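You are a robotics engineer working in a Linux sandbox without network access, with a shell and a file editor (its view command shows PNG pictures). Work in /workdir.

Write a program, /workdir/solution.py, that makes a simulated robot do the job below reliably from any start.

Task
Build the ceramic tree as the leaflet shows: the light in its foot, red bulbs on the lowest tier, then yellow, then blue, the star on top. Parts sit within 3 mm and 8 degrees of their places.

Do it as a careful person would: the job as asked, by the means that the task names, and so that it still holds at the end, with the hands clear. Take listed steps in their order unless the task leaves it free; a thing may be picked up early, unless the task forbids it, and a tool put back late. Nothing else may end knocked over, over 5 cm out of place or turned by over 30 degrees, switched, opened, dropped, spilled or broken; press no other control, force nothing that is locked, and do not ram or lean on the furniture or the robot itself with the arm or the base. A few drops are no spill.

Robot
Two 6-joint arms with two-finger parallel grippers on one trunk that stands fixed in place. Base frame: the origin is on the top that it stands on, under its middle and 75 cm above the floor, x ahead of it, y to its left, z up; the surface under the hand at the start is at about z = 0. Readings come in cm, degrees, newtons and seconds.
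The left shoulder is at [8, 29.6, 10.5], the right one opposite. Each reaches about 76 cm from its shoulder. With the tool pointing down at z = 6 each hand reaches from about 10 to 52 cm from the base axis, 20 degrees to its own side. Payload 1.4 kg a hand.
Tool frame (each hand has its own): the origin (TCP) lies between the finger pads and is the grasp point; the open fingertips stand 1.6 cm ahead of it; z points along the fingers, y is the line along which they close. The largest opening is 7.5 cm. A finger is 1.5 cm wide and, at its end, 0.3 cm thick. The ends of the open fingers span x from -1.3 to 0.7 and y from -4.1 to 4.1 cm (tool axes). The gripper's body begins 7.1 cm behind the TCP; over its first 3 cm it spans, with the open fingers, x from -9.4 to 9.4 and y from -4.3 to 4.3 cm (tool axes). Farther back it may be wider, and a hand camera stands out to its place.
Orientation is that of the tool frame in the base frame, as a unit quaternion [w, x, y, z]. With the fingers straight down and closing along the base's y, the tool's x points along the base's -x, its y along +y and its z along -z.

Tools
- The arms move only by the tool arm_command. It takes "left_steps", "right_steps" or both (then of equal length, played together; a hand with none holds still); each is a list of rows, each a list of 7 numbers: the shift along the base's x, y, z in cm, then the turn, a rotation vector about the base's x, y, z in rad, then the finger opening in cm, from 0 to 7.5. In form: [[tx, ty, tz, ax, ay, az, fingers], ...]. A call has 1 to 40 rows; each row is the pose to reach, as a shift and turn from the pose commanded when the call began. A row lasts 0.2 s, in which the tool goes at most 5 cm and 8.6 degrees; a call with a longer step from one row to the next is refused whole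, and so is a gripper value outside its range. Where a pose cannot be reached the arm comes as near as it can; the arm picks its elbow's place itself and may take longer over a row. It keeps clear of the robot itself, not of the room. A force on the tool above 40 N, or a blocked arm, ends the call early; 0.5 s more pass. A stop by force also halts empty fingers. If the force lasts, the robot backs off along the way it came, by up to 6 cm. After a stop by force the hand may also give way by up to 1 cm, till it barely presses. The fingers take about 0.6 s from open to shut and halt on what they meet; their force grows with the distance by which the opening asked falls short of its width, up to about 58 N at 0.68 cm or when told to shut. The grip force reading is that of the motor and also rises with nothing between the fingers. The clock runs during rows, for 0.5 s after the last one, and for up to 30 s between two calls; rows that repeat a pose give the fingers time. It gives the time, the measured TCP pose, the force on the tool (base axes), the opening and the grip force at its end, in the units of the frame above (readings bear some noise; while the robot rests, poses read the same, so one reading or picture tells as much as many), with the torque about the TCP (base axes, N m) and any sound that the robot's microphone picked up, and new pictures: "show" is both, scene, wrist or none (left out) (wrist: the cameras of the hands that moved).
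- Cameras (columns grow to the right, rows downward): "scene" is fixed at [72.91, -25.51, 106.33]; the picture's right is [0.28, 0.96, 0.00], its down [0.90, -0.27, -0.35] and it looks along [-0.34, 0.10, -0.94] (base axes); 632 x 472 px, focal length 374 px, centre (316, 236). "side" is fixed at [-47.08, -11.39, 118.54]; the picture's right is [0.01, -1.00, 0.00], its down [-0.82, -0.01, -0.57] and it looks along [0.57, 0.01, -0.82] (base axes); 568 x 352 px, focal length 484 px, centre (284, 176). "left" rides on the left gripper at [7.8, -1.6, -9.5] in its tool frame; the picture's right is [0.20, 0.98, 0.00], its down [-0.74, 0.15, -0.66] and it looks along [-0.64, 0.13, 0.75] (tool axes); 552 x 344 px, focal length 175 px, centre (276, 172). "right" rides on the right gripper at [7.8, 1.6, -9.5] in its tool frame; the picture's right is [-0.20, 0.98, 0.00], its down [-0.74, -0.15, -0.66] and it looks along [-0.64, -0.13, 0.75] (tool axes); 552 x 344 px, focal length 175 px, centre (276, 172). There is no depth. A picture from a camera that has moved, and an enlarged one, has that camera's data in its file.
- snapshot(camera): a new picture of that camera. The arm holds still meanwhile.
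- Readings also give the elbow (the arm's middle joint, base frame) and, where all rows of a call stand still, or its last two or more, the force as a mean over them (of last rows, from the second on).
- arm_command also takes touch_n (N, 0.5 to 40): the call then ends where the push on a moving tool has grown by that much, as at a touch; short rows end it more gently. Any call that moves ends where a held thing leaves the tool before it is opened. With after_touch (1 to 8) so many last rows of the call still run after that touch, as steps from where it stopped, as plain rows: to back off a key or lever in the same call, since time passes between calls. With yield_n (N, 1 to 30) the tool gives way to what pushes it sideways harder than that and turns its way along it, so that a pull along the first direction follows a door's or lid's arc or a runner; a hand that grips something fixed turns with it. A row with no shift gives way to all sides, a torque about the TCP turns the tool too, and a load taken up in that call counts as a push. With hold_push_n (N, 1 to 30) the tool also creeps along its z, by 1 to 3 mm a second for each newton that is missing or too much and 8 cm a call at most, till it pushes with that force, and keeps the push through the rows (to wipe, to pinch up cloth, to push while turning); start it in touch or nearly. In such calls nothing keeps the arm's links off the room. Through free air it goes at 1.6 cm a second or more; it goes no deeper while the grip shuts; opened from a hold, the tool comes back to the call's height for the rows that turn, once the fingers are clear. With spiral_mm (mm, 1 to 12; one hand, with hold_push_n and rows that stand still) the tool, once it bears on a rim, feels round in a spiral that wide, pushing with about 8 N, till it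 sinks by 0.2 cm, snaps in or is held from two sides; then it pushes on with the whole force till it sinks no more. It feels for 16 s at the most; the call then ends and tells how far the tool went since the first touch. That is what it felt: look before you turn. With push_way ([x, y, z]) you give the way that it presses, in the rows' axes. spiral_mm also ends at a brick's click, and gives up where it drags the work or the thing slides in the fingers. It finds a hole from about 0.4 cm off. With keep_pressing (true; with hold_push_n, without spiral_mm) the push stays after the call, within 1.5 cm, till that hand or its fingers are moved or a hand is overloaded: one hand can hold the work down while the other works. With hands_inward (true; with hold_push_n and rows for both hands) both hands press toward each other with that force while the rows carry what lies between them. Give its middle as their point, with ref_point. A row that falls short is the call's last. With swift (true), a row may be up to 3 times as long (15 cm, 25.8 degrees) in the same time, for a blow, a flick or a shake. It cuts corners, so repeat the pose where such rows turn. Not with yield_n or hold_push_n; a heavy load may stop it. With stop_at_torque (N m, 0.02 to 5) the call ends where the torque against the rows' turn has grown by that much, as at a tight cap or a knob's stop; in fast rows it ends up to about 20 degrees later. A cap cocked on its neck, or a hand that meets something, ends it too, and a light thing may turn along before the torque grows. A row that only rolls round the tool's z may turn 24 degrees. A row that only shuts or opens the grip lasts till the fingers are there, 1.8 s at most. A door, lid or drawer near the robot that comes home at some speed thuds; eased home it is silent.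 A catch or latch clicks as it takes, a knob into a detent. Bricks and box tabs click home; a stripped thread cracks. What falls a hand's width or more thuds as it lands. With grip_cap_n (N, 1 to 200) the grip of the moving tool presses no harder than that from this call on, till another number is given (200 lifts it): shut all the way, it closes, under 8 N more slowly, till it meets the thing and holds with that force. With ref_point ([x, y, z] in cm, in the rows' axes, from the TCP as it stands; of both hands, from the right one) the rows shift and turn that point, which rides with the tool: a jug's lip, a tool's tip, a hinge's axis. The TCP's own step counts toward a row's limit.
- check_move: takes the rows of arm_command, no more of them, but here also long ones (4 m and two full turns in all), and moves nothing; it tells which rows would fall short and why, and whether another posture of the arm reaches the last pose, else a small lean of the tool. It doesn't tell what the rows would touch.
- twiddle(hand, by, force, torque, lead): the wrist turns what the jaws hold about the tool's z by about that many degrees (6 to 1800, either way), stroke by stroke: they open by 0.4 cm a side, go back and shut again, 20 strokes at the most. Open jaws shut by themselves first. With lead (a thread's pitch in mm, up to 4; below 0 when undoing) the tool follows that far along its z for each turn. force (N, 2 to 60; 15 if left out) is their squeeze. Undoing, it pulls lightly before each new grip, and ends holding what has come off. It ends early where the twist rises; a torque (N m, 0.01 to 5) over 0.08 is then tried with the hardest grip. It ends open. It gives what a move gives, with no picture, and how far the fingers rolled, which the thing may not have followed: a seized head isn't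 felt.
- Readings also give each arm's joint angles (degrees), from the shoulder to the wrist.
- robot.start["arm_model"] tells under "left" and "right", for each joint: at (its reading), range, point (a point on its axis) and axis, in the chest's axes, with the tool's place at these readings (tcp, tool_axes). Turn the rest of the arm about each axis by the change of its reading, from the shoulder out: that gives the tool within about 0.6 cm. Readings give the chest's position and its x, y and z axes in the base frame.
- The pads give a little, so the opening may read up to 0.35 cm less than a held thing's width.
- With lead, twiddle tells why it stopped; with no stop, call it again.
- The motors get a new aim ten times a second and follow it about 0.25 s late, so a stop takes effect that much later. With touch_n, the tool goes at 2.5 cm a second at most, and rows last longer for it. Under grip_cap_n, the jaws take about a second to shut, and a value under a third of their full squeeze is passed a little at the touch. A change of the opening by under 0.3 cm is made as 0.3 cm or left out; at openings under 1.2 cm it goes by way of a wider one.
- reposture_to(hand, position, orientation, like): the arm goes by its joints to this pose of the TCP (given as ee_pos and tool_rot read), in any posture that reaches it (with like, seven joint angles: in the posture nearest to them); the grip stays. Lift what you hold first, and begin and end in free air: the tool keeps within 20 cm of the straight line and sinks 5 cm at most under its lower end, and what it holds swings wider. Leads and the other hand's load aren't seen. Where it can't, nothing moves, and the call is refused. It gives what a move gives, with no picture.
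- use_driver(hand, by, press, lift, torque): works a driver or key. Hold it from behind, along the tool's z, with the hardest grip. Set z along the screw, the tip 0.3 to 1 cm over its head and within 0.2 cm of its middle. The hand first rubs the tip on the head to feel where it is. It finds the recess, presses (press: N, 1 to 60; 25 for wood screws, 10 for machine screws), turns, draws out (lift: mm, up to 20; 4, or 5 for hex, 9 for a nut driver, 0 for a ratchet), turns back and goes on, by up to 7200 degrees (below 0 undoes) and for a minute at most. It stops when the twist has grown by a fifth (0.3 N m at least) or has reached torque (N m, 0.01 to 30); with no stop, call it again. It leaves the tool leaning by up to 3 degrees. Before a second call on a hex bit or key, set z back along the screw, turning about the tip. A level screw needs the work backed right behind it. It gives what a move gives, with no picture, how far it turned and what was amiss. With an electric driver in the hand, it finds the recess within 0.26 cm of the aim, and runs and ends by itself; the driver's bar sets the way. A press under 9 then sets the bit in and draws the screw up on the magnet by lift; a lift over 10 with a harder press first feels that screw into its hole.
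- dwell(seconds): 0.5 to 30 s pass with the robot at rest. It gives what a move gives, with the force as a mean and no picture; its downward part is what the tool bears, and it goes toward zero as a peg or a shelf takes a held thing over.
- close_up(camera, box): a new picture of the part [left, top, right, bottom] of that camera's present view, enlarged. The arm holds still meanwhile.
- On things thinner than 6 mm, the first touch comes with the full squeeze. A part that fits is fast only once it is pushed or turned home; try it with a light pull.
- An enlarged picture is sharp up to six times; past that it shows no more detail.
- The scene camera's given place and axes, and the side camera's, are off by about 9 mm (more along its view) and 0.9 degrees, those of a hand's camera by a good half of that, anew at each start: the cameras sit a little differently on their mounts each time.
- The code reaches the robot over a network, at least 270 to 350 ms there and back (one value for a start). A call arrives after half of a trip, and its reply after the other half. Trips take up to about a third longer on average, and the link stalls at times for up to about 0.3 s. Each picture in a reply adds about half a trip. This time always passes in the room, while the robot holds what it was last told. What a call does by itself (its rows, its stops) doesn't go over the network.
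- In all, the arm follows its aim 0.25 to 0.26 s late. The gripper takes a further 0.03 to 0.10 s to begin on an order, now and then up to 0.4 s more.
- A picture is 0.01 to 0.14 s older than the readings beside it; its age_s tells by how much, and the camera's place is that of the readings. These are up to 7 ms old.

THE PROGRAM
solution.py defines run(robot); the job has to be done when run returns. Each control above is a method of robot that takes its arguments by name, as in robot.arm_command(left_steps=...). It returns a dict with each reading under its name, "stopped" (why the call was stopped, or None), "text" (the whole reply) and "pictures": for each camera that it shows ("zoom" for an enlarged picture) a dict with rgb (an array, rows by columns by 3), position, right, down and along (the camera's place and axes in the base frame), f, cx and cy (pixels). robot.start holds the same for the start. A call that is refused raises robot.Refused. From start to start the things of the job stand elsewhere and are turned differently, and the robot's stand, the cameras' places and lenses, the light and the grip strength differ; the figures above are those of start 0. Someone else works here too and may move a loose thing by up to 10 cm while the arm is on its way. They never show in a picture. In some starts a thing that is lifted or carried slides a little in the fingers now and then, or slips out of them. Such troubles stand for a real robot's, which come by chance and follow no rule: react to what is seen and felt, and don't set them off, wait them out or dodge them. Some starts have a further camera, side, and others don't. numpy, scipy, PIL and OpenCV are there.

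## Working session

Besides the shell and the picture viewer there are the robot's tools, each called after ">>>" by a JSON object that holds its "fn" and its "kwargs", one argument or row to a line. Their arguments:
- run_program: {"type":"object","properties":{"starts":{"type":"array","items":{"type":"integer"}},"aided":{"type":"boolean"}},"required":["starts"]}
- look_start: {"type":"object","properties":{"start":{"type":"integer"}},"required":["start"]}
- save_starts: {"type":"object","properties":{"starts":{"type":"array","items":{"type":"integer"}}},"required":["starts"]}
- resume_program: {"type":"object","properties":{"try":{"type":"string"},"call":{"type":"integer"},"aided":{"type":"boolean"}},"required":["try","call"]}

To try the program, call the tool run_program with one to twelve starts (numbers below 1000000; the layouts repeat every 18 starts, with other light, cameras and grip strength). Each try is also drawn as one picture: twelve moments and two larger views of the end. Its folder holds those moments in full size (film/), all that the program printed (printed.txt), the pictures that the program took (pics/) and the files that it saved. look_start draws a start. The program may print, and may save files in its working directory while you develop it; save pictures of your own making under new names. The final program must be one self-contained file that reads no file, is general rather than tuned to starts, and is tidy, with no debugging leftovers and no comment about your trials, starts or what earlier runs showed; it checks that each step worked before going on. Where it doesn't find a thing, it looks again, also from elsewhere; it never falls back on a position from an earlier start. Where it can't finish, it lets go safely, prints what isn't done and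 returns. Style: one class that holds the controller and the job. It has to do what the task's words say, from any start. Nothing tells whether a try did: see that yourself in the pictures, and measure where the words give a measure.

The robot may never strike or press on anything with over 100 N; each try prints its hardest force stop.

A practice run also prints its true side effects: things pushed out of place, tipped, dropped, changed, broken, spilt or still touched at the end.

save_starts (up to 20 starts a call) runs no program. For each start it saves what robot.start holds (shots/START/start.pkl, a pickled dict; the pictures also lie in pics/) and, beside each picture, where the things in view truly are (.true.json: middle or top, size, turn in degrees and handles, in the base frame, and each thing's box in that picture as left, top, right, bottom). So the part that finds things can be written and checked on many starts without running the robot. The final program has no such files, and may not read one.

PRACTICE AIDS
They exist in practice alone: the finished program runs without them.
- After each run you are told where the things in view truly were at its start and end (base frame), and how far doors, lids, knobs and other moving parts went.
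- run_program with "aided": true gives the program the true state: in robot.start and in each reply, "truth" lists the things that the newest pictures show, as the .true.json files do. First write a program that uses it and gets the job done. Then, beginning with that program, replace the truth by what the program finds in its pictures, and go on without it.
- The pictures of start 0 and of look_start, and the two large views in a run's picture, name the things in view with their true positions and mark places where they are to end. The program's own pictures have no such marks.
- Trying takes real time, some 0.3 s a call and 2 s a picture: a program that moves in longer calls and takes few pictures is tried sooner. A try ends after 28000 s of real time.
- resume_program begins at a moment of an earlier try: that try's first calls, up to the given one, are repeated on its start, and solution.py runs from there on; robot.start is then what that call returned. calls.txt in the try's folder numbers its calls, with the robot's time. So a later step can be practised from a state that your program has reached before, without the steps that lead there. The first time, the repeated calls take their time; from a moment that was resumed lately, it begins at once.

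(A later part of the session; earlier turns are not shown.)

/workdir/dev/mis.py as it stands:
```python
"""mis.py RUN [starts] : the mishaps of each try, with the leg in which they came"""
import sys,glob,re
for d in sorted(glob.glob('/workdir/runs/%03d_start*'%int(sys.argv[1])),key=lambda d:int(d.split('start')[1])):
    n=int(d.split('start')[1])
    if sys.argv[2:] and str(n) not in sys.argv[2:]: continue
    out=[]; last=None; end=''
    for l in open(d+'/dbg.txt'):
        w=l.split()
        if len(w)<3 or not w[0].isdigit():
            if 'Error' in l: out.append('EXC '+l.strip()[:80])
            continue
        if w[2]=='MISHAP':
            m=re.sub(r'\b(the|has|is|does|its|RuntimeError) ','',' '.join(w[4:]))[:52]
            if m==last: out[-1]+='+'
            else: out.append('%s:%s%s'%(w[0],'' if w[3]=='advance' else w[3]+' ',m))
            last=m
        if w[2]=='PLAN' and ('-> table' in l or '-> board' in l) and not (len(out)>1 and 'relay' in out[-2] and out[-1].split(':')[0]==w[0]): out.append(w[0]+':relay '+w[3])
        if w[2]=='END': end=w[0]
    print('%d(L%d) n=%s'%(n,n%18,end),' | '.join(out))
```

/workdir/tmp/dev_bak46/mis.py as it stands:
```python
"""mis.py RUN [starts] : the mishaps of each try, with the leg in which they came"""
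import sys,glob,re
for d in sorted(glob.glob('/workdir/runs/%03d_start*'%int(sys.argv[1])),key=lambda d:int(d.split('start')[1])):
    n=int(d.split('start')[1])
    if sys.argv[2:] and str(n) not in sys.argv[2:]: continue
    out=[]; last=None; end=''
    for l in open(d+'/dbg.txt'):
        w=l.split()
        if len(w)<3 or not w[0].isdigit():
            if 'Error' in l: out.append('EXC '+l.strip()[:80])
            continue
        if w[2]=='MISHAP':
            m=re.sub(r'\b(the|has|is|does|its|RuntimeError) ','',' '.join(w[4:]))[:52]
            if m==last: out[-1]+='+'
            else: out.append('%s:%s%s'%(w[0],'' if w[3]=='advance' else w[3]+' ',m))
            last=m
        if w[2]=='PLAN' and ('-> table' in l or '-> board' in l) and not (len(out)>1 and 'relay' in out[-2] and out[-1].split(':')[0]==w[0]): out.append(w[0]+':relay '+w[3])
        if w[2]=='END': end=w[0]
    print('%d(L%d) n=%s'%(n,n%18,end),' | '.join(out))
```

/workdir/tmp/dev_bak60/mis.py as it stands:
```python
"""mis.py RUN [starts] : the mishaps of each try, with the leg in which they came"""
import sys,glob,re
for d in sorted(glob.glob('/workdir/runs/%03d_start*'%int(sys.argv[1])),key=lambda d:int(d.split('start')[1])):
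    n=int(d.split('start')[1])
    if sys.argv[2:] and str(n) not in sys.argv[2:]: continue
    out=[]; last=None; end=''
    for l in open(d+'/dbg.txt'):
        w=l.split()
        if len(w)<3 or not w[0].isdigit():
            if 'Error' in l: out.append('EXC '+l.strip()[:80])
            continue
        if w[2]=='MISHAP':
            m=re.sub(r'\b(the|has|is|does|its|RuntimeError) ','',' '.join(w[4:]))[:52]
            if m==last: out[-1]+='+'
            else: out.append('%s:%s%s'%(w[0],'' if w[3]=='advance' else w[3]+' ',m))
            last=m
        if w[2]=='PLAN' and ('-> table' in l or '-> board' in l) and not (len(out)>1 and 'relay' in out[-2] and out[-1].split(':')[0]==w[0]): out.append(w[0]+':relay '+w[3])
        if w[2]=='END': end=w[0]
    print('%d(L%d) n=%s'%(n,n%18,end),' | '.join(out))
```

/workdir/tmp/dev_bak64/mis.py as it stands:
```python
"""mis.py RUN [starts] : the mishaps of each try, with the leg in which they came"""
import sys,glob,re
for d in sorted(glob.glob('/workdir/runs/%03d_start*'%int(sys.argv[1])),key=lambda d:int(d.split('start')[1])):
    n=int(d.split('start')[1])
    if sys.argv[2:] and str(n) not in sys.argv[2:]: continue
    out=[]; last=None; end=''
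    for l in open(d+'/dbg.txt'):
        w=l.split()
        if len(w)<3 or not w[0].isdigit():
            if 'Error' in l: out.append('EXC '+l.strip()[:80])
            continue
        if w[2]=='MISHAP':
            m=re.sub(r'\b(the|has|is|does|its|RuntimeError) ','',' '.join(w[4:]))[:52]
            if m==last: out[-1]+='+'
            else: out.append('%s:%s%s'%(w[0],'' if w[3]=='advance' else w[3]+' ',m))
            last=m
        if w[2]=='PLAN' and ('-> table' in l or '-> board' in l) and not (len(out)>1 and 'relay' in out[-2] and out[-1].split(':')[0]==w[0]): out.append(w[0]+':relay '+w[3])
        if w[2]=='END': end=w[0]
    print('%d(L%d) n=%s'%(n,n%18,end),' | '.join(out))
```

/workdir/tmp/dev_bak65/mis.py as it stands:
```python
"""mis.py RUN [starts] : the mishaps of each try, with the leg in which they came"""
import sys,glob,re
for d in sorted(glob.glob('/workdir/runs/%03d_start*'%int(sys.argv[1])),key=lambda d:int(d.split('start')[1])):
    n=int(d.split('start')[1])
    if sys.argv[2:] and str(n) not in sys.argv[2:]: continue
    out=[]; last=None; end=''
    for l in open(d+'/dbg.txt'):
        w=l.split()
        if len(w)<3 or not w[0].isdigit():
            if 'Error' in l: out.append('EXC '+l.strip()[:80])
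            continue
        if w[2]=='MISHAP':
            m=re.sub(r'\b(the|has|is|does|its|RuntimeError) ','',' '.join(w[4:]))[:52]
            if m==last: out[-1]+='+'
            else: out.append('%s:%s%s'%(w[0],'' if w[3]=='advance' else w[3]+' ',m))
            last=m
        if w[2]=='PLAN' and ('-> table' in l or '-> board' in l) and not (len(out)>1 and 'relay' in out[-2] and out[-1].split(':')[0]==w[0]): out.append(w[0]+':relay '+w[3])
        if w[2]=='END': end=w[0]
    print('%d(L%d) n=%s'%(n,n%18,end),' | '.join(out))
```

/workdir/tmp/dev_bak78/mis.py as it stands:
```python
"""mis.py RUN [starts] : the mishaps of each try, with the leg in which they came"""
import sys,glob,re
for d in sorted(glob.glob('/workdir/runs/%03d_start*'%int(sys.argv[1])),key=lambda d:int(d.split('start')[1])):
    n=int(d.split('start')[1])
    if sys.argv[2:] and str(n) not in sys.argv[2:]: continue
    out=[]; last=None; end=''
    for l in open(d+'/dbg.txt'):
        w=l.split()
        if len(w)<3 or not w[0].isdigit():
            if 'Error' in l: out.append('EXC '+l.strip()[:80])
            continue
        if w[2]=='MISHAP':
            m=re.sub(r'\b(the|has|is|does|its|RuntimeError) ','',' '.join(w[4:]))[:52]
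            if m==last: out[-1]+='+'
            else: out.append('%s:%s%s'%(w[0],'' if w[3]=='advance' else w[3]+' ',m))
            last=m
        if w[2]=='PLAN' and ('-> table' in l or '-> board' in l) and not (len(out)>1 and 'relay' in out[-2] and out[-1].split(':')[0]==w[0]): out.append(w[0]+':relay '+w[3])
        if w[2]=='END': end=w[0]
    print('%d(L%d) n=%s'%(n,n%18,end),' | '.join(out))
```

>>> {"fn": "run_program", "kwargs": {
  "starts": [419,437,294,312,162,163,164,165,169,170,173,174]
}}

```text
start 419: the program ran to its end; ended at 1365 s after 733 calls; force stops 0; side effects: none; picture: runs/078_start419/film.png
truly, at the start (base frame, cm): tree foot middle [58.1, 7.3, 2.8], turned 82.0 degrees; battery light middle [42.7, -18.7, 1.3], turned 138.0 degrees; large tree tier middle [79.3, -15.6, 3.0], turned 14.0 degrees; red peg bulb middle [32.8, -13.8, 1.9], turned -128.0 degrees; red peg bulb middle [21.4, -7.9, 1.9], turned -111.0 degrees; red peg bulb middle [30.2, -9.0, 1.9], turned 7.0 degrees; red peg bulb middle [42.6, 9.6, 1.9], turned 137.0 degrees; medium tree tier middle [80.2, 11.1, 2.8], turned 131.0 degrees; yellow peg bulb middle [32.6, 11.5, 1.9], turned -29.0 degrees; yellow peg bulb middle [49.5, -14.4, 1.9], turned 44.0 degrees; yellow peg bulb middle [53.0, -3.2, 1.9], turned 25.0 degrees; yellow peg bulb middle [47.0, -3.3, 1.9], turned -171.0 degrees; small tree tier middle [24.9, 22.0, 2.6], turned -92.0 degrees; blue peg bulb middle [56.7, 17.7, 1.9], turned -151.0 degrees; blue peg bulb middle [58.1, -15.0, 1.9], turned -67.0 degrees; blue peg bulb middle [14.1, 4.4, 1.9], turned -134.0 degrees
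truly, at the end (base frame, cm): tree foot middle [32.3, -24.0, 2.8], turned 1.0 degrees; battery light middle [32.3, -24.1, 5.7], turned 139.0 degrees; large tree tier middle [32.3, -24.1, 7.0], turned 90.0 degrees; red peg bulb middle [27.2, -29.1, 6.6], turned -158.0 degrees; red peg bulb middle [37.3, -29.1, 6.6], turned 159.0 degrees; red peg bulb middle [37.3, -19.0, 6.6], turned 37.0 degrees; red peg bulb middle [27.2, -19.1, 6.6], turned 48.0 degrees; medium tree tier middle [32.3, -24.1, 11.2], turned 91.0 degrees; yellow peg bulb middle [32.1, -18.4, 11.0], turned -13.0 degrees; yellow peg bulb middle [38.0, -23.9, 11.0], turned 47.0 degrees; yellow peg bulb middle [32.4, -29.9, 11.0], turned 42.0 degrees; yellow peg bulb middle [26.5, -24.3, 11.0], turned 171.0 degrees; small tree tier middle [32.3, -24.1, 15.0], turned -179.0 degrees; blue peg bulb middle [35.6, -27.2, 15.0], turned -175.0 degrees; blue peg bulb middle [29.1, -21.1, 15.0], turned -112.0 degrees; blue peg bulb middle [29.3, -27.4, 15.0], turned -178.0 degrees
The tree is built.

start 437: the program ran to its end; ended at 1287 s after 711 calls; force stops 0; side effects: none; picture: runs/078_start437/film.png
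truly, at the start (base frame, cm): tree foot middle [58.1, 7.3, 2.8], turned 82.0 degrees; battery light middle [42.7, -18.7, 1.3], turned 138.0 degrees; large tree tier middle [79.3, -15.6, 3.0], turned 14.0 degrees; red peg bulb middle [32.8, -13.8, 1.9], turned -128.0 degrees; red peg bulb middle [21.4, -7.9, 1.9], turned -111.0 degrees; red peg bulb middle [30.2, -9.0, 1.9], turned 7.0 degrees; red peg bulb middle [42.6, 9.6, 1.9], turned 137.0 degrees; medium tree tier middle [80.2, 11.1, 2.8], turned 131.0 degrees; yellow peg bulb middle [32.6, 11.5, 1.9], turned -29.0 degrees; yellow peg bulb middle [49.5, -14.4, 1.9], turned 44.0 degrees; yellow peg bulb middle [53.0, -3.2, 1.9], turned 25.0 degrees; yellow peg bulb middle [47.0, -3.3, 1.9], turned -171.0 degrees; small tree tier middle [24.9, 22.0, 2.6], turned -92.0 degrees; blue peg bulb middle [56.7, 17.7, 1.9], turned -151.0 degrees; blue peg bulb middle [58.1, -15.0, 1.9], turned -67.0 degrees; blue peg bulb middle [14.1, 4.4, 1.9], turned -134.0 degrees
truly, at the end (base frame, cm): tree foot middle [32.4, -23.7, 2.8], turned 0.0 degrees; battery light middle [32.3, -23.7, 5.7], turned 138.0 degrees; large tree tier middle [32.4, -23.8, 7.0], turned 0.0 degrees; red peg bulb middle [27.3, -28.8, 6.6], turned -158.0 degrees; red peg bulb middle [37.5, -28.7, 6.6], turned 158.0 degrees; red peg bulb middle [37.4, -18.7, 6.6], turned 37.0 degrees; red peg bulb middle [27.3, -18.7, 6.6], turned 47.0 degrees; medium tree tier middle [32.4, -23.8, 11.2], turned 91.0 degrees; yellow peg bulb middle [32.4, -18.1, 11.0], turned -14.0 degrees; yellow peg bulb middle [38.2, -23.7, 11.0], turned 30.0 degrees; yellow peg bulb middle [32.5, -29.5, 11.0], turned 41.0 degrees; yellow peg bulb middle [26.7, -23.9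, 11.0], turned -170.0 degrees; small tree tier middle [32.5, -23.8, 15.0], turned -179.0 degrees; blue peg bulb middle [35.7, -26.9, 15.0], turned -180.0 degrees; blue peg bulb middle [29.3, -20.7, 15.0], turned -114.0 degrees; blue peg bulb middle [29.4, -27.0, 15.0], turned -178.0 degrees
The tree is built.

start 294: the program ran to its end; ended at 414 s after 242 calls; force stops 1, the hardest at 40 N; side effects: none; picture: runs/078_start294/film.png
truly, at the start (base frame, cm): tree foot middle [53.1, -1.0, 2.8], turned -3.0 degrees; battery light middle [59.9, -12.9, 1.3], turned 119.0 degrees; large tree tier middle [80.0, -9.6, 3.0], turned 14.0 degrees; red peg bulb middle [9.3, -7.4, 1.9], turned 73.0 degrees; red peg bulb middle [31.3, 12.0, 1.9], turned -124.0 degrees; red peg bulb middle [9.8, 15.5, 1.9], turned 26.0 degrees; red peg bulb middle [25.8, 24.5, 1.9], turned -60.0 degrees; medium tree tier middle [69.1, 13.0, 2.8], turned -8.0 degrees; yellow peg bulb middle [31.9, 18.4, 1.9], turned -119.0 degrees; yellow peg bulb middle [65.6, -0.6, 1.9], turned -155.0 degrees; yellow peg bulb middle [29.1, -5.8, 1.9], turned 104.0 degrees; yellow peg bulb middle [16.1, 13.2, 1.9], turned -24.0 degrees; small tree tier middle [28.8, -12.8, 2.6], turned 92.0 degrees; blue peg bulb middle [49.6, -15.5, 1.9], turned -127.0 degrees; blue peg bulb middle [58.2, 8.9, 1.9], turned 84.0 degrees; blue peg bulb middle [26.3, 16.9, 1.9], turned -166.0 degrees
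truly, at the end (base frame, cm): tree foot middle [41.0, -19.8, 2.8], turned 91.0 degrees; battery light middle [40.9, -19.7, 5.7], turned 119.0 degrees; large tree tier middle [84.2, -4.4, 3.0], turned 3.0 degrees; red peg bulb middle [9.3, -7.4, 1.9], turned 73.0 degrees; red peg bulb middle [31.3, 12.0, 1.9], turned -124.0 degrees; red peg bulb middle [9.8, 15.5, 1.9], turned 26.0 degrees; red peg bulb middle [25.8, 24.5, 1.9], turned -60.0 degrees; medium tree tier middle [69.1, 13.0, 2.8], turned -8.0 degrees; yellow peg bulb middle [31.9, 18.4, 1.9], turned -119.0 degrees; yellow peg bulb middle [65.6, -0.6, 1.9], turned -155.0 degrees; yellow peg bulb middle [29.1, -5.8, 1.9], turned 104.0 degrees; yellow peg bulb middle [16.1, 13.2, 1.9], turned -24.0 degrees; small tree tier middle [28.8, -12.8, 2.6], turned 92.0 degrees; blue peg bulb middle [37.0, 3.0, 2.6], turned -96.0 degrees; blue peg bulb middle [58.2, 8.9, 1.9], turned 84.0 degrees; blue peg bulb middle [26.3, 16.9, 1.9], turned -166.0 degrees
Not done: 1 x large tier on the foot.
Not done: 4 x red bulb on the large tier.
Not done: 1 x medium tier on the large tier.
Not done: 4 x yellow bulb on the medium tier.
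Not done: 1 x small tier on the medium tier.
Not done: 4 x blue bulb on the small tier.
Not done: 1 x tip on the small tier.
Not done: 1 x star on the tip.

start 312: the program ran to its end; ended at 1208 s after 678 calls; force stops 0; side effects: none; picture: runs/078_start312/film.png
truly, at the start (base frame, cm): tree foot middle [53.1, -1.0, 2.8], turned -3.0 degrees; battery light middle [59.9, -12.9, 1.3], turned 119.0 degrees; large tree tier middle [80.0, -9.6, 3.0], turned 14.0 degrees; red peg bulb middle [9.3, -7.4, 1.9], turned 73.0 degrees; red peg bulb middle [31.3, 12.0, 1.9], turned -124.0 degrees; red peg bulb middle [9.8, 15.5, 1.9], turned 26.0 degrees; red peg bulb middle [25.8, 24.5, 1.9], turned -60.0 degrees; medium tree tier middle [69.1, 13.0, 2.8], turned -8.0 degrees; yellow peg bulb middle [31.9, 18.4, 1.9], turned -119.0 degrees; yellow peg bulb middle [65.6, -0.6, 1.9], turned -155.0 degrees; yellow peg bulb middle [29.1, -5.8, 1.9], turned 104.0 degrees; yellow peg bulb middle [16.1, 13.2, 1.9], turned -24.0 degrees; small tree tier middle [28.8, -12.8, 2.6], turned 92.0 degrees; blue peg bulb middle [49.6, -15.5, 1.9], turned -127.0 degrees; blue peg bulb middle [58.2, 8.9, 1.9], turned 84.0 degrees; blue peg bulb middle [26.3, 16.9, 1.9], turned -166.0 degrees
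truly, at the end (base frame, cm): tree foot middle [41.2, -19.8, 2.8], turned 91.0 degrees; battery light middle [41.2, -19.8, 5.7], turned 120.0 degrees; large tree tier middle [41.2, -19.8, 7.0], turned 92.0 degrees; red peg bulb middle [36.0, -15.0, 6.6], turned 179.0 degrees; red peg bulb middle [36.4, -25.0, 6.6], turned -121.0 degrees; red peg bulb middle [46.5, -24.6, 6.6], turned -17.0 degrees; red peg bulb middle [46.1, -14.5, 6.6], turned -133.0 degrees; medium tree tier middle [41.3, -19.8, 11.2], turned -177.0 degrees; yellow peg bulb middle [41.6, -25.6, 11.0], turned -116.0 degrees; yellow peg bulb middle [47.0, -19.5, 11.0], turned -109.0 degrees; yellow peg bulb middle [40.9, -14.0, 11.0], turned -177.0 degrees; yellow peg bulb middle [35.5, -20.2, 11.0], turned -51.0 degrees; small tree tier middle [41.3, -19.8, 15.0], turned 2.0 degrees; blue peg bulb middle [44.3, -16.6, 15.0], turned -94.0 degrees; blue peg bulb middle [44.6, -22.9, 15.0], turned 115.0 degrees; blue peg bulb middle [38.0, -16.8, 15.0], turned 136.0 degrees
The tree is built.

start 162: the program ran to its end; ended at 891 s after 485 calls; force stops 0; side effects: none; picture: runs/078_start162/film.png
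truly, at the start (base frame, cm): tree foot middle [38.5, -22.3, 2.8], turned -45.0 degrees; battery light middle [36.5, -39.7, 1.3], turned -81.0 degrees; large tree tier middle [68.2, -40.9, 3.0], turned 154.0 degrees; red peg bulb middle [21.0, -17.1, 1.9], turned 170.0 degrees; red peg bulb middle [38.1, 12.9, 1.9], turned -68.0 degrees; red peg bulb middle [37.1, 2.8, 1.9], turned -63.0 degrees; red peg bulb middle [51.1, -35.5, 1.9], turned -108.0 degrees; medium tree tier middle [58.0, -24.0, 2.8], turned -45.0 degrees; yellow peg bulb middle [52.7, -10.8, 1.9], turned -172.0 degrees; yellow peg bulb middle [10.5, 5.4, 1.9], turned 50.0 degrees; yellow peg bulb middle [44.3, -5.8, 1.9], turned -15.0 degrees; yellow peg bulb middle [48.9, -16.6, 1.9], turned -89.0 degrees; small tree tier middle [5.5, 11.3, 2.6], turned 46.0 degrees; blue peg bulb middle [46.8, -13.5, 1.9], turned -90.0 degrees; blue peg bulb middle [21.5, -25.0, 1.9], turned -109.0 degrees; blue peg bulb middle [50.2, -29.4, 1.9], turned -69.0 degrees
truly, at the end (base frame, cm): tree foot middle [38.5, -22.3, 2.8], turned -45.0 degrees; battery light middle [38.5, -22.2, 5.7], turned -81.0 degrees; large tree tier middle [38.5, -22.3, 7.0], turned 135.0 degrees; red peg bulb middle [38.5, -15.2, 6.6], turned -97.0 degrees; red peg bulb middle [45.7, -22.3, 6.6], turned -93.0 degrees; red peg bulb middle [31.4, -22.3, 6.6], turned -78.0 degrees; medium tree tier middle [38.6, -22.3, 11.2], turned -46.0 degrees; yellow peg bulb middle [42.7, -18.3, 11.0], turned -156.0 degrees; yellow peg bulb middle [34.4, -26.3, 11.0], turned 17.0 degrees; yellow peg bulb middle [34.6, -18.2, 11.0], turned -61.0 degrees; yellow peg bulb middle [42.6, -26.4, 11.0], turned -74.0 degrees; small tree tier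 middle [38.6, -22.3, 15.0], turned -46.0 degrees; blue peg bulb middle [43.1, -22.4, 15.0], turned -91.0 degrees; blue peg bulb middle [38.6, -26.8, 15.0], turned -140.0 degrees; blue peg bulb middle [38.6, -17.8, 15.0], turned -71.0 degrees; blue peg bulb middle [34.2, -22.2, 15.0], turned -153.0 degrees
The tree is built.

start 163: the program ran to its end; ended at 789 s after 458 calls; force stops 0; side effects: none; picture: runs/078_start163/film.png
truly, at the start (base frame, cm): tree foot middle [28.4, -29.5, 2.8], turned 132.0 degrees; battery light middle [45.4, -35.7, 1.3], turned 43.0 degrees; large tree tier middle [51.4, -51.1, 3.0], turned 2.0 degrees; red peg bulb middle [24.7, 8.3, 1.9], turned 66.0 degrees; red peg bulb middle [43.2, -24.8, 1.9], turned -149.0 degrees; red peg bulb middle [8.4, 14.5, 1.9], turned -133.0 degrees; red peg bulb middle [39.3, -37.5, 1.9], turned 141.0 degrees; medium tree tier middle [58.5, -26.2, 2.8], turned -38.0 degrees; yellow peg bulb middle [51.4, -15.9, 1.9], turned 48.0 degrees; yellow peg bulb middle [33.2, 14.8, 1.9], turned 170.0 degrees; yellow peg bulb middle [9.7, -3.8, 1.9], turned -39.0 degrees; yellow peg bulb middle [30.7, 4.8, 1.9], turned 46.0 degrees; small tree tier middle [17.7, -22.2, 2.6], turned -46.0 degrees; blue peg bulb middle [38.3, -8.8, 1.9], turned 144.0 degrees; blue peg bulb middle [49.2, -9.1, 1.9], turned 18.0 degrees; blue peg bulb middle [42.6, -5.6, 1.9], turned 80.0 degrees
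truly, at the end (base frame, cm): tree foot middle [32.6, -27.7, 2.8], turned 120.0 degrees; battery light middle [32.5, -27.7, 5.7], turned 43.0 degrees; large tree tier middle [32.7, -27.7, 7.0], turned 30.0 degrees; red peg bulb middle [25.8, -25.8, 6.6], turned -26.0 degrees; red peg bulb middle [34.5, -20.8, 6.6], turned -75.0 degrees; red peg bulb middle [30.8, -34.6, 6.6], turned 165.0 degrees; medium tree tier middle [32.7, -27.7, 11.2], turned 29.0 degrees; yellow peg bulb middle [27.7, -30.5, 11.0], turned 47.0 degrees; yellow peg bulb middle [29.9, -22.7, 11.0], turned 94.0 degrees; yellow peg bulb middle [35.5, -32.8, 11.0], turned -145.0 degrees; yellow peg bulb middle [37.7, -24.9, 11.0], turned 60.0 degrees; small tree tier middle [32.7, -27.7, 15.0], turned 28.0 degrees; blue peg bulb middle [37.0, -28.9, 15.0], turned 113.0 degrees; blue peg bulb middle [34.0, -23.4, 15.0], turned 76.0 degrees; blue peg bulb middle [28.5, -26.4, 15.0], turned 31.0 degrees; blue peg bulb middle [31.5, -32.0, 15.0], turned -62.0 degrees
The tree is built.

start 164: the program ran to its end; ended at 895 s after 531 calls; force stops 0; side effects: none; picture: runs/078_start164/film.png
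truly, at the start (base frame, cm): tree foot middle [22.8, -31.1, 2.8], turned -127.0 degrees; battery light middle [51.7, -44.7, 1.3], turned -108.0 degrees; large tree tier middle [59.9, -53.8, 3.0], turned -54.0 degrees; red peg bulb middle [16.3, 6.4, 1.9], turned -1.0 degrees; red peg bulb middle [27.6, 7.6, 1.9], turned -168.0 degrees; red peg bulb middle [38.5, -4.2, 1.9], turned 136.0 degrees; red peg bulb middle [21.5, -17.2, 1.9], turned 178.0 degrees; medium tree tier middle [55.8, -28.8, 2.8], turned -16.0 degrees; yellow peg bulb middle [43.0, -19.6, 1.9], turned -111.0 degrees; yellow peg bulb middle [15.5, 12.5, 1.9], turned 64.0 degrees; yellow peg bulb middle [39.8, -22.3, 1.9], turned 45.0 degrees; yellow peg bulb middle [33.0, -21.9, 1.9], turned -1.0 degrees; small tree tier middle [5.8, 9.4, 2.6], turned 57.0 degrees; blue peg bulb middle [32.7, -27.5, 1.9], turned -135.0 degrees; blue peg bulb middle [13.5, -23.8, 1.9], turned -104.0 degrees; blue peg bulb middle [30.0, -20.0, 1.9], turned 164.0 degrees
truly, at the end (base frame, cm): tree foot middle [35.9, -43.6, 2.8], turned -120.0 degrees; large tree tier middle [35.9, -43.6, 7.0], turned -30.0 degrees; red peg bulb middle [42.7, -41.9, 6.6], turned -1.0 degrees; red peg bulb middle [34.0, -36.7, 6.6], turned 115.0 degrees; red peg bulb middle [29.0, -45.5, 6.6], turned 136.0 degrees; red peg bulb middle [37.7, -50.6, 6.6], turned 87.0 degrees; medium tree tier middle [35.9, -43.7, 11.2], turned -30.0 degrees; yellow peg bulb middle [30.9, -40.9, 11.0], turned -139.0 degrees; yellow peg bulb middle [38.7, -38.7, 11.0], turned 78.0 degrees; yellow peg bulb middle [33.0, -48.7, 11.0], turned -30.0 degrees; small tree tier middle [35.9, -43.7, 15.0], turned -120.0 degrees; blue peg bulb middle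 [31.5, -44.9, 15.0], turned -103.0 degrees; blue peg bulb middle [34.7, -39.4, 15.0], turned 118.0 degrees; blue peg bulb middle [37.0, -48.0, 15.0], turned -103.0 degrees; tree tip middle [35.8, -43.7, 18.6], turned -30.0 degrees; gold star middle [35.8, -43.7, 22.6], turned -29.0 degrees
The tree is built.

start 165: the program ran to its end; ended at 893 s after 526 calls; force stops 0; side effects: none; picture: runs/078_start165/film.png
truly, at the start (base frame, cm): tree foot middle [37.0, -24.8, 2.8], turned -131.0 degrees; battery light middle [33.6, -43.1, 1.3], turned -7.0 degrees; large tree tier middle [51.3, -45.7, 3.0], turned -157.0 degrees; red peg bulb middle [41.9, -11.5, 1.9], turned -163.0 degrees; red peg bulb middle [11.9, -0.2, 1.9], turned 138.0 degrees; red peg bulb middle [27.1, 9.6, 1.9], turned 48.0 degrees; red peg bulb middle [28.4, 2.9, 1.9], turned -96.0 degrees; medium tree tier middle [58.9, -28.6, 2.8], turned -49.0 degrees; yellow peg bulb middle [50.1, -21.6, 1.9], turned -51.0 degrees; yellow peg bulb middle [47.2, -7.5, 1.9], turned -109.0 degrees; yellow peg bulb middle [14.8, 0.1, 0.6], turned 43.0 degrees; small tree tier middle [12.1, 10.0, 2.6], turned -46.0 degrees; blue peg bulb middle [31.4, 16.4, 1.9], turned -127.0 degrees; blue peg bulb middle [27.0, -35.5, 1.9], turned -70.0 degrees; blue peg bulb middle [24.9, 20.6, 1.9], turned 152.0 degrees; blue peg bulb middle [44.7, -13.6, 1.9], turned -56.0 degrees
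truly, at the end (base frame, cm): tree foot middle [37.1, -24.8, 2.8], turned -131.0 degrees; large tree tier middle [37.1, -24.8, 7.0], turned -131.0 degrees; red peg bulb middle [29.9, -25.3, 6.6], turned 97.0 degrees; red peg bulb middle [36.5, -17.7, 6.6], turned 113.0 degrees; medium tree tier middle [37.0, -24.7, 11.2], turned 48.0 degrees; yellow peg bulb middle [40.9, -20.4, 11.0], turned -18.0 degrees; yellow peg bulb middle [33.2, -29.0, 11.0], turned -105.0 degrees; yellow peg bulb middle [41.3, -28.6, 11.0], turned 3.0 degrees; yellow peg bulb middle [32.8, -20.9, 11.0], turned -63.0 degrees; small tree tier middle [37.0, -24.7, 15.0], turned -133.0 degrees; blue peg bulb middle [36.9, -20.3, 15.0], turned -108.0 degrees; blue peg bulb middle [41.4, -24.6, 15.0], turned -37.0 degrees; blue peg bulb middle [37.2, -29.1, 15.0], turned 141.0 degrees; blue peg bulb middle [32.6, -24.9, 15.0], turned -69.0 degrees; tree tip middle [37.0, -24.8, 18.6], turned -42.0 degrees; gold star middle [36.9, -24.8, 22.6], turned 49.0 degrees
The tree is built.

start 169: the program ran to its end; ended at 1014 s after 514 calls; force stops 0; side effects: none; picture: runs/078_start169/film.png
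truly, at the start (base frame, cm): tree foot middle [40.8, -19.0, 2.8], turned -49.0 degrees; battery light middle [50.9, -36.8, 1.3], turned 24.0 degrees; large tree tier middle [59.1, -46.4, 3.0], turned 136.0 degrees; red peg bulb middle [28.3, -29.9, 1.9], turned -18.0 degrees; red peg bulb middle [43.6, -0.8, 1.9], turned 104.0 degrees; red peg bulb middle [4.7, -7.6, 1.9], turned -27.0 degrees; red peg bulb middle [45.6, -8.9, 1.9], turned 126.0 degrees; medium tree tier middle [58.0, -24.0, 2.8], turned -45.0 degrees; yellow peg bulb middle [38.2, 3.8, 1.9], turned -95.0 degrees; yellow peg bulb middle [14.8, -29.4, 1.9], turned -110.0 degrees; yellow peg bulb middle [32.1, -36.2, 1.9], turned 27.0 degrees; yellow peg bulb middle [34.7, -3.4, 1.9], turned -125.0 degrees; small tree tier middle [16.2, 8.9, 2.6], turned 17.0 degrees; blue peg bulb middle [29.3, -21.9, 1.9], turned 173.0 degrees; blue peg bulb middle [45.4, -29.1, 1.9], turned 76.0 degrees; blue peg bulb middle [24.6, 5.1, 1.9], turned -121.0 degrees
truly, at the end (base frame, cm): tree foot middle [40.8, -19.0, 2.8], turned -49.0 degrees; battery light middle [40.8, -19.1, 5.7], turned 50.0 degrees; large tree tier middle [40.8, -19.0, 7.0], turned -139.0 degrees; red peg bulb middle [33.7, -18.5, 6.6], turned -58.0 degrees; red peg bulb middle [40.3, -26.1, 6.6], turned 156.0 degrees; red peg bulb middle [47.9, -19.5, 6.6], turned 147.0 degrees; red peg bulb middle [41.2, -11.9, 6.6], turned 153.0 degrees; medium tree tier middle [52.3, -6.9, 3.0], turned -79.0 degrees; yellow peg bulb middle [38.2, 3.8, 1.9], turned -95.0 degrees; yellow peg bulb middle [14.8, -29.4, 1.9], turned -110.0 degrees; yellow peg bulb middle [32.1, -36.2, 1.9], turned 27.0 degrees; yellow peg bulb middle [34.7, -3.4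, 1.9], turned -125.0 degrees; small tree tier middle [16.2, 8.9, 2.6], turned 17.0 degrees; blue peg bulb middle [29.3, -21.9, 1.9], turned 173.0 degrees; blue peg bulb middle [45.4, -29.1, 1.9], turned 76.0 degrees; blue peg bulb middle [24.6, 5.1, 1.9], turned -121.0 degrees
Not done: 1 x medium tier on the large tier.
Not done: 4 x yellow bulb on the medium tier.
Not done: 1 x small tier on the medium tier.
Not done: 4 x blue bulb on the small tier.
Not done: 1 x tip on the small tier.
Not done: 1 x star on the tip.

start 170: the program ran to its end; ended at 814 s after 477 calls; force stops 0; side effects: none; picture: runs/078_start170/film.png
truly, at the start (base frame, cm): tree foot middle [37.0, -32.8, 2.8], turned 59.0 degrees; battery light middle [15.2, -19.9, 1.3], turned 155.0 degrees; large tree tier middle [49.4, -50.0, 3.0], turned 62.0 degrees; red peg bulb middle [9.4, -6.3, 1.9], turned 146.0 degrees; red peg bulb middle [31.0, 5.0, 1.9], turned 130.0 degrees; red peg bulb middle [40.6, -8.7, 1.9], turned 105.0 degrees; red peg bulb middle [38.9, 0.1, 1.9], turned 59.0 degrees; medium tree tier middle [64.6, -37.6, 2.8], turned -175.0 degrees; yellow peg bulb middle [50.3, -22.3, 1.9], turned -47.0 degrees; yellow peg bulb middle [15.2, -10.8, 1.9], turned 178.0 degrees; yellow peg bulb middle [50.5, -9.4, 1.9], turned 110.0 degrees; yellow peg bulb middle [28.4, -25.9, 1.9], turned -75.0 degrees; small tree tier middle [10.7, 4.6, 2.6], turned -58.0 degrees; blue peg bulb middle [34.9, -17.7, 1.9], turned -16.0 degrees; blue peg bulb middle [32.1, -1.1, 1.9], turned 24.0 degrees; blue peg bulb middle [42.4, -4.8, 1.9], turned 30.0 degrees
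truly, at the end (base frame, cm): tree foot middle [37.0, -32.8, 2.8], turned 59.0 degrees; battery light middle [37.0, -32.8, 5.7], turned 123.0 degrees; large tree tier middle [37.0, -32.8, 7.0], turned 59.0 degrees; red peg bulb middle [35.3, -25.9, 6.6], turned -124.0 degrees; red peg bulb middle [30.1, -34.6, 6.6], turned 128.0 degrees; red peg bulb middle [38.7, -39.7, 6.6], turned 44.0 degrees; red peg bulb middle [44.0, -31.2, 6.6], turned 28.0 degrees; medium tree tier middle [37.0, -32.9, 11.2], turned 149.0 degrees; yellow peg bulb middle [32.1, -30.0, 11.0], turned -48.0 degrees; yellow peg bulb middle [41.9, -35.8, 11.0], turned 103.0 degrees; yellow peg bulb middle [40.0, -28.0, 11.0], turned 137.0 degrees; yellow peg bulb middle [34.1, -37.9, 11.0], turned 0.0 degrees; small tree tier middle [37.1, -32.9, 15.0], turned 149.0 degrees; blue peg bulb middle [38.1, -37.3, 15.0], turned -16.0 degrees; blue peg bulb middle [36.0, -28.6, 15.0], turned -52.0 degrees; blue peg bulb middle [32.8, -34.1, 15.0], turned 25.0 degrees
The tree is built.

start 173: the program ran to its end; ended at 772 s after 453 calls; force stops 0; side effects: none; picture: runs/078_start173/film.png
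truly, at the start (base frame, cm): tree foot middle [39.4, -21.0, 2.8], turned -44.0 degrees; battery light middle [50.9, -18.3, 1.3], turned 126.0 degrees; large tree tier middle [57.3, -49.7, 3.0], turned -55.0 degrees; red peg bulb middle [22.3, -20.3, 1.9], turned -162.0 degrees; red peg bulb middle [44.3, -11.3, 1.9], turned 123.0 degrees; red peg bulb middle [30.6, -27.5, 1.9], turned 172.0 degrees; red peg bulb middle [26.7, -38.6, 1.9], turned 120.0 degrees; medium tree tier middle [58.0, -27.4, 2.8], turned -44.0 degrees; yellow peg bulb middle [32.0, 7.7, 1.9], turned 66.0 degrees; yellow peg bulb middle [23.6, 15.8, 1.9], turned -140.0 degrees; yellow peg bulb middle [26.4, 1.8, 1.9], turned 21.0 degrees; small tree tier middle [12.9, 6.8, 2.6], turned -70.0 degrees; blue peg bulb middle [1.5, -8.4, 1.9], turned -85.0 degrees; blue peg bulb middle [28.2, 18.4, 1.9], turned -45.0 degrees; blue peg bulb middle [21.9, -29.1, 1.9], turned 56.0 degrees; blue peg bulb middle [32.7, 13.3, 1.9], turned 0.0 degrees
truly, at the end (base frame, cm): tree foot middle [39.4, -21.0, 2.8], turned -44.0 degrees; battery light middle [39.5, -20.9, 5.7], turned 158.0 degrees; large tree tier middle [39.5, -21.1, 7.0], turned -44.0 degrees; red peg bulb middle [39.3, -13.9, 6.6], turned -70.0 degrees; red peg bulb middle [46.6, -20.9, 6.6], turned 80.0 degrees; red peg bulb middle [39.7, -28.2, 6.6], turned 144.0 degrees; red peg bulb middle [32.3, -21.2, 6.6], turned 151.0 degrees; medium tree tier middle [39.5, -21.1, 11.2], turned 45.0 degrees; yellow peg bulb middle [35.4, -17.0, 11.0], turned 7.0 degrees; yellow peg bulb middle [43.6, -17.0, 11.0], turned -169.0 degrees; yellow peg bulb middle [35.3, -25.1, 11.0], turned 105.0 degrees; yellow peg bulb middle [43.6, -25.1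, 11.0], turned -23.0 degrees; small tree tier middle [39.5, -21.0, 15.0], turned -136.0 degrees; blue peg bulb middle [44.0, -21.1, 15.0], turned 155.0 degrees; blue peg bulb middle [35.1, -20.9, 15.0], turned -71.0 degrees; blue peg bulb middle [39.5, -25.5, 15.0], turned 41.0 degrees
The tree is built.

start 174: the program ran to its end; ended at 839 s after 472 calls; force stops 0; side effects: none; picture: runs/078_start174/film.png
truly, at the start (base frame, cm): tree foot middle [37.7, -2.2, 2.8], turned -97.0 degrees; battery light middle [40.7, -35.6, 1.3], turned -92.0 degrees; large tree tier middle [23.8, -37.6, 3.0], turned 54.0 degrees; red peg bulb middle [20.3, -5.7, 1.9], turned 82.0 degrees; red peg bulb middle [18.4, 0.9, 1.9], turned 91.0 degrees; red peg bulb middle [11.5, -3.4, 1.9], turned 87.0 degrees; red peg bulb middle [11.0, -10.9, 1.9], turned 54.0 degrees; medium tree tier middle [43.9, -18.8, 2.8], turned -89.0 degrees; yellow peg bulb middle [23.3, 29.1, 1.9], turned -152.0 degrees; yellow peg bulb middle [14.9, 2.9, 1.9], turned 62.0 degrees; yellow peg bulb middle [40.5, 17.2, 1.9], turned -52.0 degrees; yellow peg bulb middle [48.3, 22.3, 1.9], turned 114.0 degrees; small tree tier middle [24.4, 40.6, 2.6], turned -54.0 degrees; blue peg bulb middle [24.9, 20.9, 1.9], turned -159.0 degrees; blue peg bulb middle [23.7, -11.8, 1.9], turned 168.0 degrees; blue peg bulb middle [41.6, 40.3, 1.9], turned 21.0 degrees
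truly, at the end (base frame, cm): tree foot middle [37.7, -2.2, 2.8], turned -97.0 degrees; battery light middle [37.7, -2.2, 5.7], turned -99.0 degrees; large tree tier middle [37.7, -2.2, 7.0], turned 84.0 degrees; red peg bulb middle [33.2, 3.4, 6.6], turned 46.0 degrees; red peg bulb middle [32.1, -6.7, 6.6], turned 130.0 degrees; red peg bulb middle [42.2, -7.8, 6.6], turned 81.0 degrees; red peg bulb middle [43.2, 2.3, 6.6], turned 5.0 degrees; medium tree tier middle [37.7, -2.2, 11.2], turned -96.0 degrees; yellow peg bulb middle [43.4, -2.8, 11.0], turned -144.0 degrees; yellow peg bulb middle [37.1, -7.9, 11.0], turned 71.0 degrees; yellow peg bulb middle [38.4, 3.5, 11.0], turned -133.0 degrees; yellow peg bulb middle [32.0, -1.5, 11.0], turned 79.0 degrees; small tree tier middle [37.7, -2.2, 15.0], turned -6.0 degrees; blue peg bulb middle [40.5, -5.7, 15.0], turned -119.0 degrees; blue peg bulb middle [34.3, -4.9, 15.0], turned -137.0 degrees; blue peg bulb middle [41.2, 0.6, 15.0], turned -76.0 degrees
The tree is built.
```

```bash
cd /workdir; python3 dev/mis.py 78 2>&1 | cut -c1-260 | head -70
```

```text
162(L0) n=485 
163(L1) n=458 36:relay foot
164(L2) n=531 44:relay foot | 93:right arm was stopped: stopped in row 10 (right hand
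165(L3) n=526 215:a pose out of left arm's reach | 215:relay yellow | 230:right hand lost sight of work
169(L7) n=514 196:right arm was stopped: stopped in row 12 (right hand | 260:LookupError no medium tier to be seen++++
170(L8) n=477 
173(L11) n=453 396:right arm was stopped: stopped in row 7 (right hand)
174(L12) n=472 
294(L6) n=242 39:relay foot | 143:right arm was stopped: stopped in row 2 (right hand) | 146:large tier not where it was | 175:right arm was stopped: stopped in row 2 (right hand) | 212:right arm was stopped: stopped in row 1 (right hand) | 215:large tier not 
312(L6) n=678 40:relay foot | 133:grip right arm was stopped: stopped in row 1 (right hand) | 154:slide right arm was stopped: stopped in row 4 (right hand) | 197:relay large | 338:relay medium | 517:relay blue
419(L5) n=733 46:relay foot | 66:relay foot | 162:relay large | 178:relay large | 320:LookupError no medium tier can be brought to place | 372:relay medium | 620:relay blue
437(L5) n=711 39:relay foot | 65:relay foot | 173:relay large | 189:relay large | 364:relay medium | 587:relay blue
```

```bash
cd /workdir; awk '/PLAN.*medium/{f=1} f' runs/078_start169/dbg.txt | grep -v "^ *[0-9]* *[0-9]*     " | sed -E 's/ +/ /g' | cut -c1-170 | head -70
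```

```text
 184 395 PLAN medium tier [ 58.4 -24.4 -0. ] right tilt 38 cost 3.7 -> large tier 0 [ 41.2 -19.1 8.4] 0.0s
 185 398 route right [ 58. -24.1 12. ] [12. 52. 35. 72. 31. 52.] miss [-0.19 0.07 0.1 ]
 186 400 pic right f174 medium:0.89/1 blue:1.00/0 blue:1.00/0 0.2s
 187 402 slide [ 0.2 -0.17 -4.68] miss [-0.24 0. -0.85] F [ 2. -1. -1.] w 4.36
 188 403 pic right f296 medium:0.85/0 blue:1.00/1 0.1s
 189 405 slide [ 0.24 -0.02 0.95] miss [-0.12 0.04 -0.14] F [4. 1. 0.] w 4.36
 190 406 pic right f289 medium:0.84/0 blue:1.00/0 0.1s
 191 408 alight [ 0.13 0. -1.15] miss [-0.04 0.2 0.19] F [ 5. 1. -0.] w 4.36
 192 409 SWAY 0.26 deg 0.05 cm
 192 409 pic right f299 medium:0.82/5 blue:1.00/1 0.2s
 193 412 grip -> 2.75 32.9
 194 416 slide [-0. 0. 6.] miss [0.09 0.08 1.04] F [-3. -2. -3.] w 2.73
 195 418 pic right f297 medium:0.65/23 blue:1.00/0 0.1s
 196 423 TEXT stopped in row 12 (right hand): the held thing left the tool; the commanded pose is now the measured one
 196 423 MISHAP advance RuntimeError the right arm was stopped: stopped in row 12 (right hand): the held thing left the tool; the commanded pose is now the measured one
 197 424 release -> 2.99 [ 0.02 -0. 0. ]
 197 424 SEARCH medium tier
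 198 425 pic right f174 large:0.74/1 red:1.00/1 blue:1.00/0 blue:0.92/0 0.1s
 199 428 route right [ 24.5 -46.5 40.5] [-39. -25. 76. 64. 1. 1.] miss [ 0.06 -0.03 -0.3 ]
 200 430 pic scene f1307 large:0.83/1 foot:0.94/0 tip:0.91/0 yellow:1.00/0 yellow:1.00/0 red:1.00/0 red:0.89/1 red:0.84/1 blue:1.00/0 blue:0.90/0 blue:1.00/0 red:1.00/0 b
 201 433 pic side f1207 large:0.89/0 foot:0.71/0 small:0.87/0 tip:0.84/0 star:1.00/0 yellow:1.00/0 yellow:1.00/0 blue:1.00/0 blue:1.00/0 board:1.00/0 0.7s
 202 435 pic scene f846 large:0.85/0 foot:0.93/0 tip:0.88/0 yellow:0.92/0 yellow:0.92/0 yellow:1.00/0 red:0.71/0 red:0.77/1 blue:0.83/0 blue:1.00/0 board:1.00/1 0.7s
 203 437 pic scene f846 large:0.88/0 foot:0.93/0 small:0.90/0 tip:0.88/0 star:1.00/0 yellow:0.92/0 yellow:1.00/0 red:1.00/0 red:0.85/1 blue:0.83/0 blue:1.00/0 board:1.00/
 204 440 pic scene f846 large:0.92/0 foot:0.93/0 small:0.92/0 tip:1.00/0 star:1.00/0 yellow:0.92/0 yellow:0.92/0 red:1.00/0 red:0.77/1 blue:0.83/0 yellow:0.91/0 board:1.0
 205 442 pic scene f846 large:0.88/0 foot:0.93/0 small:0.93/0 tip:0.88/0 star:0.96/0 yellow:0.92/0 yellow:0.83/0 red:1.00/0 red:0.69/0 blue:0.92/0 blue:1.00/0 blue:1.00/0
 206 444 pic scene f846 large:0.89/0 foot:0.93/0 tip:1.00/0 yellow:1.00/0 yellow:1.00/0 red:0.79/0 red:0.77/1 blue:0.83/0 blue:1.00/0 yellow:1.00/0 board:1.00/0 0.2s
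 207 446 pic scene f846 large:0.91/0 foot:0.93/0 small:0.91/0 tip:0.88/0 star:0.92/0 yellow:0.85/0 yellow:1.00/0 red:0.79/0 red:0.77/1 blue:0.83/0 blue:1.00/0 board:1.00/
 208 448 pic side f1277 small:0.86/0 tip:0.85/0 yellow:1.00/0 blue:1.00/0 0.1s
 209 450 pic side f1279 large:0.84/0 foot:0.77/0 small:0.87/0 tip:0.85/0 star:1.00/0 yellow:1.00/0 yellow:1.00/0 blue:1.00/0 blue:1.00/0 board:1.00/0 0.4s
 210 451 pic side f1279 0.0s
 211 452 pic side f1283 large:0.80/0 tip:0.89/0 yellow:1.00/0 yellow:1.00/0 board:1.00/0 0.2s
 212 453 pic side f1277 0.0s
 213 454 pic side f1279 small:0.85/0 star:1.00/0 board:1.00/0 0.1s
 214 455 pic side f1277 large:0.90/0 !foot:0.46/4 0.1s
 215 456 pic side f1279 small:0.88/0 tip:0.83/0 yellow:1.00/0 blue:1.00/0 0.1s
 216 457 pic side f1279 0.0s
 217 458 pic side f1279 0.0s
 218 461 route right [ 34.2 -18.8 15.5] [ 20. -4. 103. 57. -5. -10.] miss [-0.27 0.06 0.35]
 219 462 pic right f174 large:0.80/1 foot:0.87/1 tip:0.85/1 yellow:1.00/0 red:1.00/0 red:1.00/1 blue:1.00/0 blue:1.00/0 board:1.00/3 0.2s
 220 465 route right [ 24.4 -46.6 40.8] [-39. -26. 76. 64. 2. 1.] miss [-0.04 0.01 0.01]
 221 470 route left [28.6 -2.6 14.3] [-55. 15. 84. 57. 3. 5.] miss [-0.08 0.11 -0.49]
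 222 471 pic left f174 large:0.67/0 foot:0.93/0 tip:0.93/1 yellow:1.00/0 yellow:1.00/0 board:1.00/2 0.2s
 223 474 route left [21.5 2.1 14.8] [-57. 2. 98. 64. 19. 45.] miss [ 0.1 0.03 -0.06]
 224 475 pic left f174 large:0.79/0 foot:0.91/0 small:0.69/0 tip:0.93/1 star:0.89/0 yellow:1.00/0 yellow:1.00/0 blue:0.92/0 board:0.97/0 0.2s
 225 479 route left [30.9 34.6 41. ] [ 10. -25. 74. 65. -0. -0.] miss [0.01 0.13 0.26]
 226 482 route right [ 34.1 -25.2 15.1] [ 8. -7. 107. 57. -3. -6.] miss [0.21 0.11 0.01]
 227 483 pic right f174 large:0.79/1 foot:0.93/1 tip:0.85/1 yellow:0.93/0 yellow:0.82/1 yellow:1.00/0 red:1.00/0 red:1.00/0 board:1.00/3 0.2s
 228 486 route right [ 24.4 -46.9 40.9] [-40. -25. 75. 65. 0. -0.] miss [-0.09 -0.28 0.12]
 230 491 route left [ 17.8 -18.1 11. ] [-67. 26. 85. 33. 38. 40.] miss [ 0.25 -0.18 0.15]
 231 493 pic left f174 yellow:1.00/1 blue:1.00/1 yellow:1.00/0 0.1s
 233 498 route left [30.8 34.6 40.9] [ 10. -25. 75. 65. 0. -0.] miss [-0.07 0.01 0.06]
 234 502 route right [28.8 -5.1 14.9] [ 45. 3. 97. 56. -7. -14.] miss [ 0.15 0.15 -0.26]
 235 503 pic right f174 large:0.92/0 small:0.80/0 tip:0.95/1 yellow:1.00/0 red:1.00/0 blue:0.92/0 board:0.97/1 0.5s
 236 507 route right [ 28.6 -21.3 15.2] [ 15. -14. 111. 65. -17. -42.] miss [ 0. -0.05 0.08]
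 237 508 pic right f174 large:0.75/1 foot:0.93/0 !small:0.59/1 tip:0.76/1 star:0.95/0 red:1.00/0 red:1.00/1 blue:1.00/0 blue:1.00/0 blue:1.00/0 board:1.00/3 0.2s
 238 512 route right [ 7.6 16.8 18.4] [ 84. 21. 71. 52. -13. -16.] miss [0.21 0.1 0.33]
 239 513 pic right f174 0.0s
 240 518 route right [ 45.2 -28.9 13.2] [ -8. 25. 75. 75. -37. -81.] miss [-0.14 -0.06 -0.28]
 241 519 pic right f174 large:0.65/1 foot:0.75/0 !small:0.60/1 !tip:0.54/0 star:0.85/0 red:1.00/1 red:1.00/0 blue:1.00/0 blue:1.00/0 blue:1.00/0 red:1.00/0 board:0.95/4 0
 242 522 route right [14.2 2. 15.1] [ 74. 0. 100. 56. -1. -1.] miss [ 0.11 -0.03 -0.08]
 243 524 pic right f174 small:0.88/1 tip:0.90/1 star:0.96/0 yellow:1.00/0 blue:1.00/0 board:0.96/1 0.1s
 244 528 route right [ 24.3 -46.6 41. ] [-39. -26. 75. 64. 2. 1.] miss [-0.17 0. 0.18]
 245 532 route left [41.8 5.4 14.7] [-36. 24. 71. 61. -8. -19.] miss [-0.1 -0.04 -0.1 ]
 246 533 pic left f174 large:0.64/2 !foot:0.30/1 red:1.00/0 red:0.77/1 0.1s
 248 539 route left [ 7.8 1. 12.9] [-74. -2. 108. 66. 36. 73.] miss [ 0.06 0.23 -0.26]
 249 540 pic left f174 star:0.88/2 0.0s
 250 542 route left [ 7.3 -12.8 17.9] [-85. 11. 85. 47. 13. 16.] miss [-0.06 -0.09 0.13]
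 251 544 pic left f174 red:1.00/0 blue:1.00/0 board:0.92/1 0.1s
 252 548 route left [30.8 34.6 41. ] [ 9. -25. 75. 64. -1. -0.] miss [-0.01 0.03 0.09]
 253 552 route right [47.9 -8.4 13.3] [26. 22. 82. 40. -3. -3.] miss [-0.05 -0.02 -0.11]
```

```bash
cd /workdir; python3 dev/ov.py 78:169 3 530 195 -198 -200 -201 -253 -219; sed -n '/^def fallen/,/^def /p' dev/p2_things.py; grep -n "^FALLEN" -A8 dev/p2_things.py
```

```text
def fallen(part, leans, slants, **traits):
    """A part as it lies after a fall, leaning by some degrees; laid down at a small slant, it gets up by itself."""
    rests, lays = (np.concatenate([turn(2, turns) @ shift(z=-apply(pose, part.corners)[:, 2].min()) @ pose
                                   for pose in turn(1, np.array(angles) * DEG)])
                   for angles, turns in ((leans, TURNS), (slants, TURNS[::2])))
    return SimpleNamespace(**{**vars(part), 'rests': rests, 'lays': lays, **traits})


def board():
200:FALLEN = [('light', fallen(MODELS['light'], [90, 180], [35, 90])),
201-          ('small tier', fallen(MODELS['small tier'], [128], [50])),
202-          ('tip', fallen(MODELS['tip'], [115], [47], solids=PLAIN_TIP)),
203-          ('star', fallen(MODELS['star'], [72, 144], [72])),
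204-          ('star', fallen(star(turn(2, QUARTER)), [90], [90], width=3.7, grip=3.1))]
205-
206-GROWN_TREE = [lathe([(7.9, 4), (7.9, 8.4), (5.2, 16.8), (2.0, 25)], sides=12)]
207-
208-# The leaflet's steps: which kind of part goes onto which.Traceback (most recent call last):
  File "/workdir/dev/ov.py", line 28, in <module>
    R=load(sys.argv[1]); mont([draw(R[abs(int(n))],plain=int(n)<0) for n in sys.argv[4:]],'/workdir/tmp/m.png',int(sys.argv[2]),int(sys.argv[3]))
                                    ~^^^^^^^^^^^^^
KeyError: 253
```

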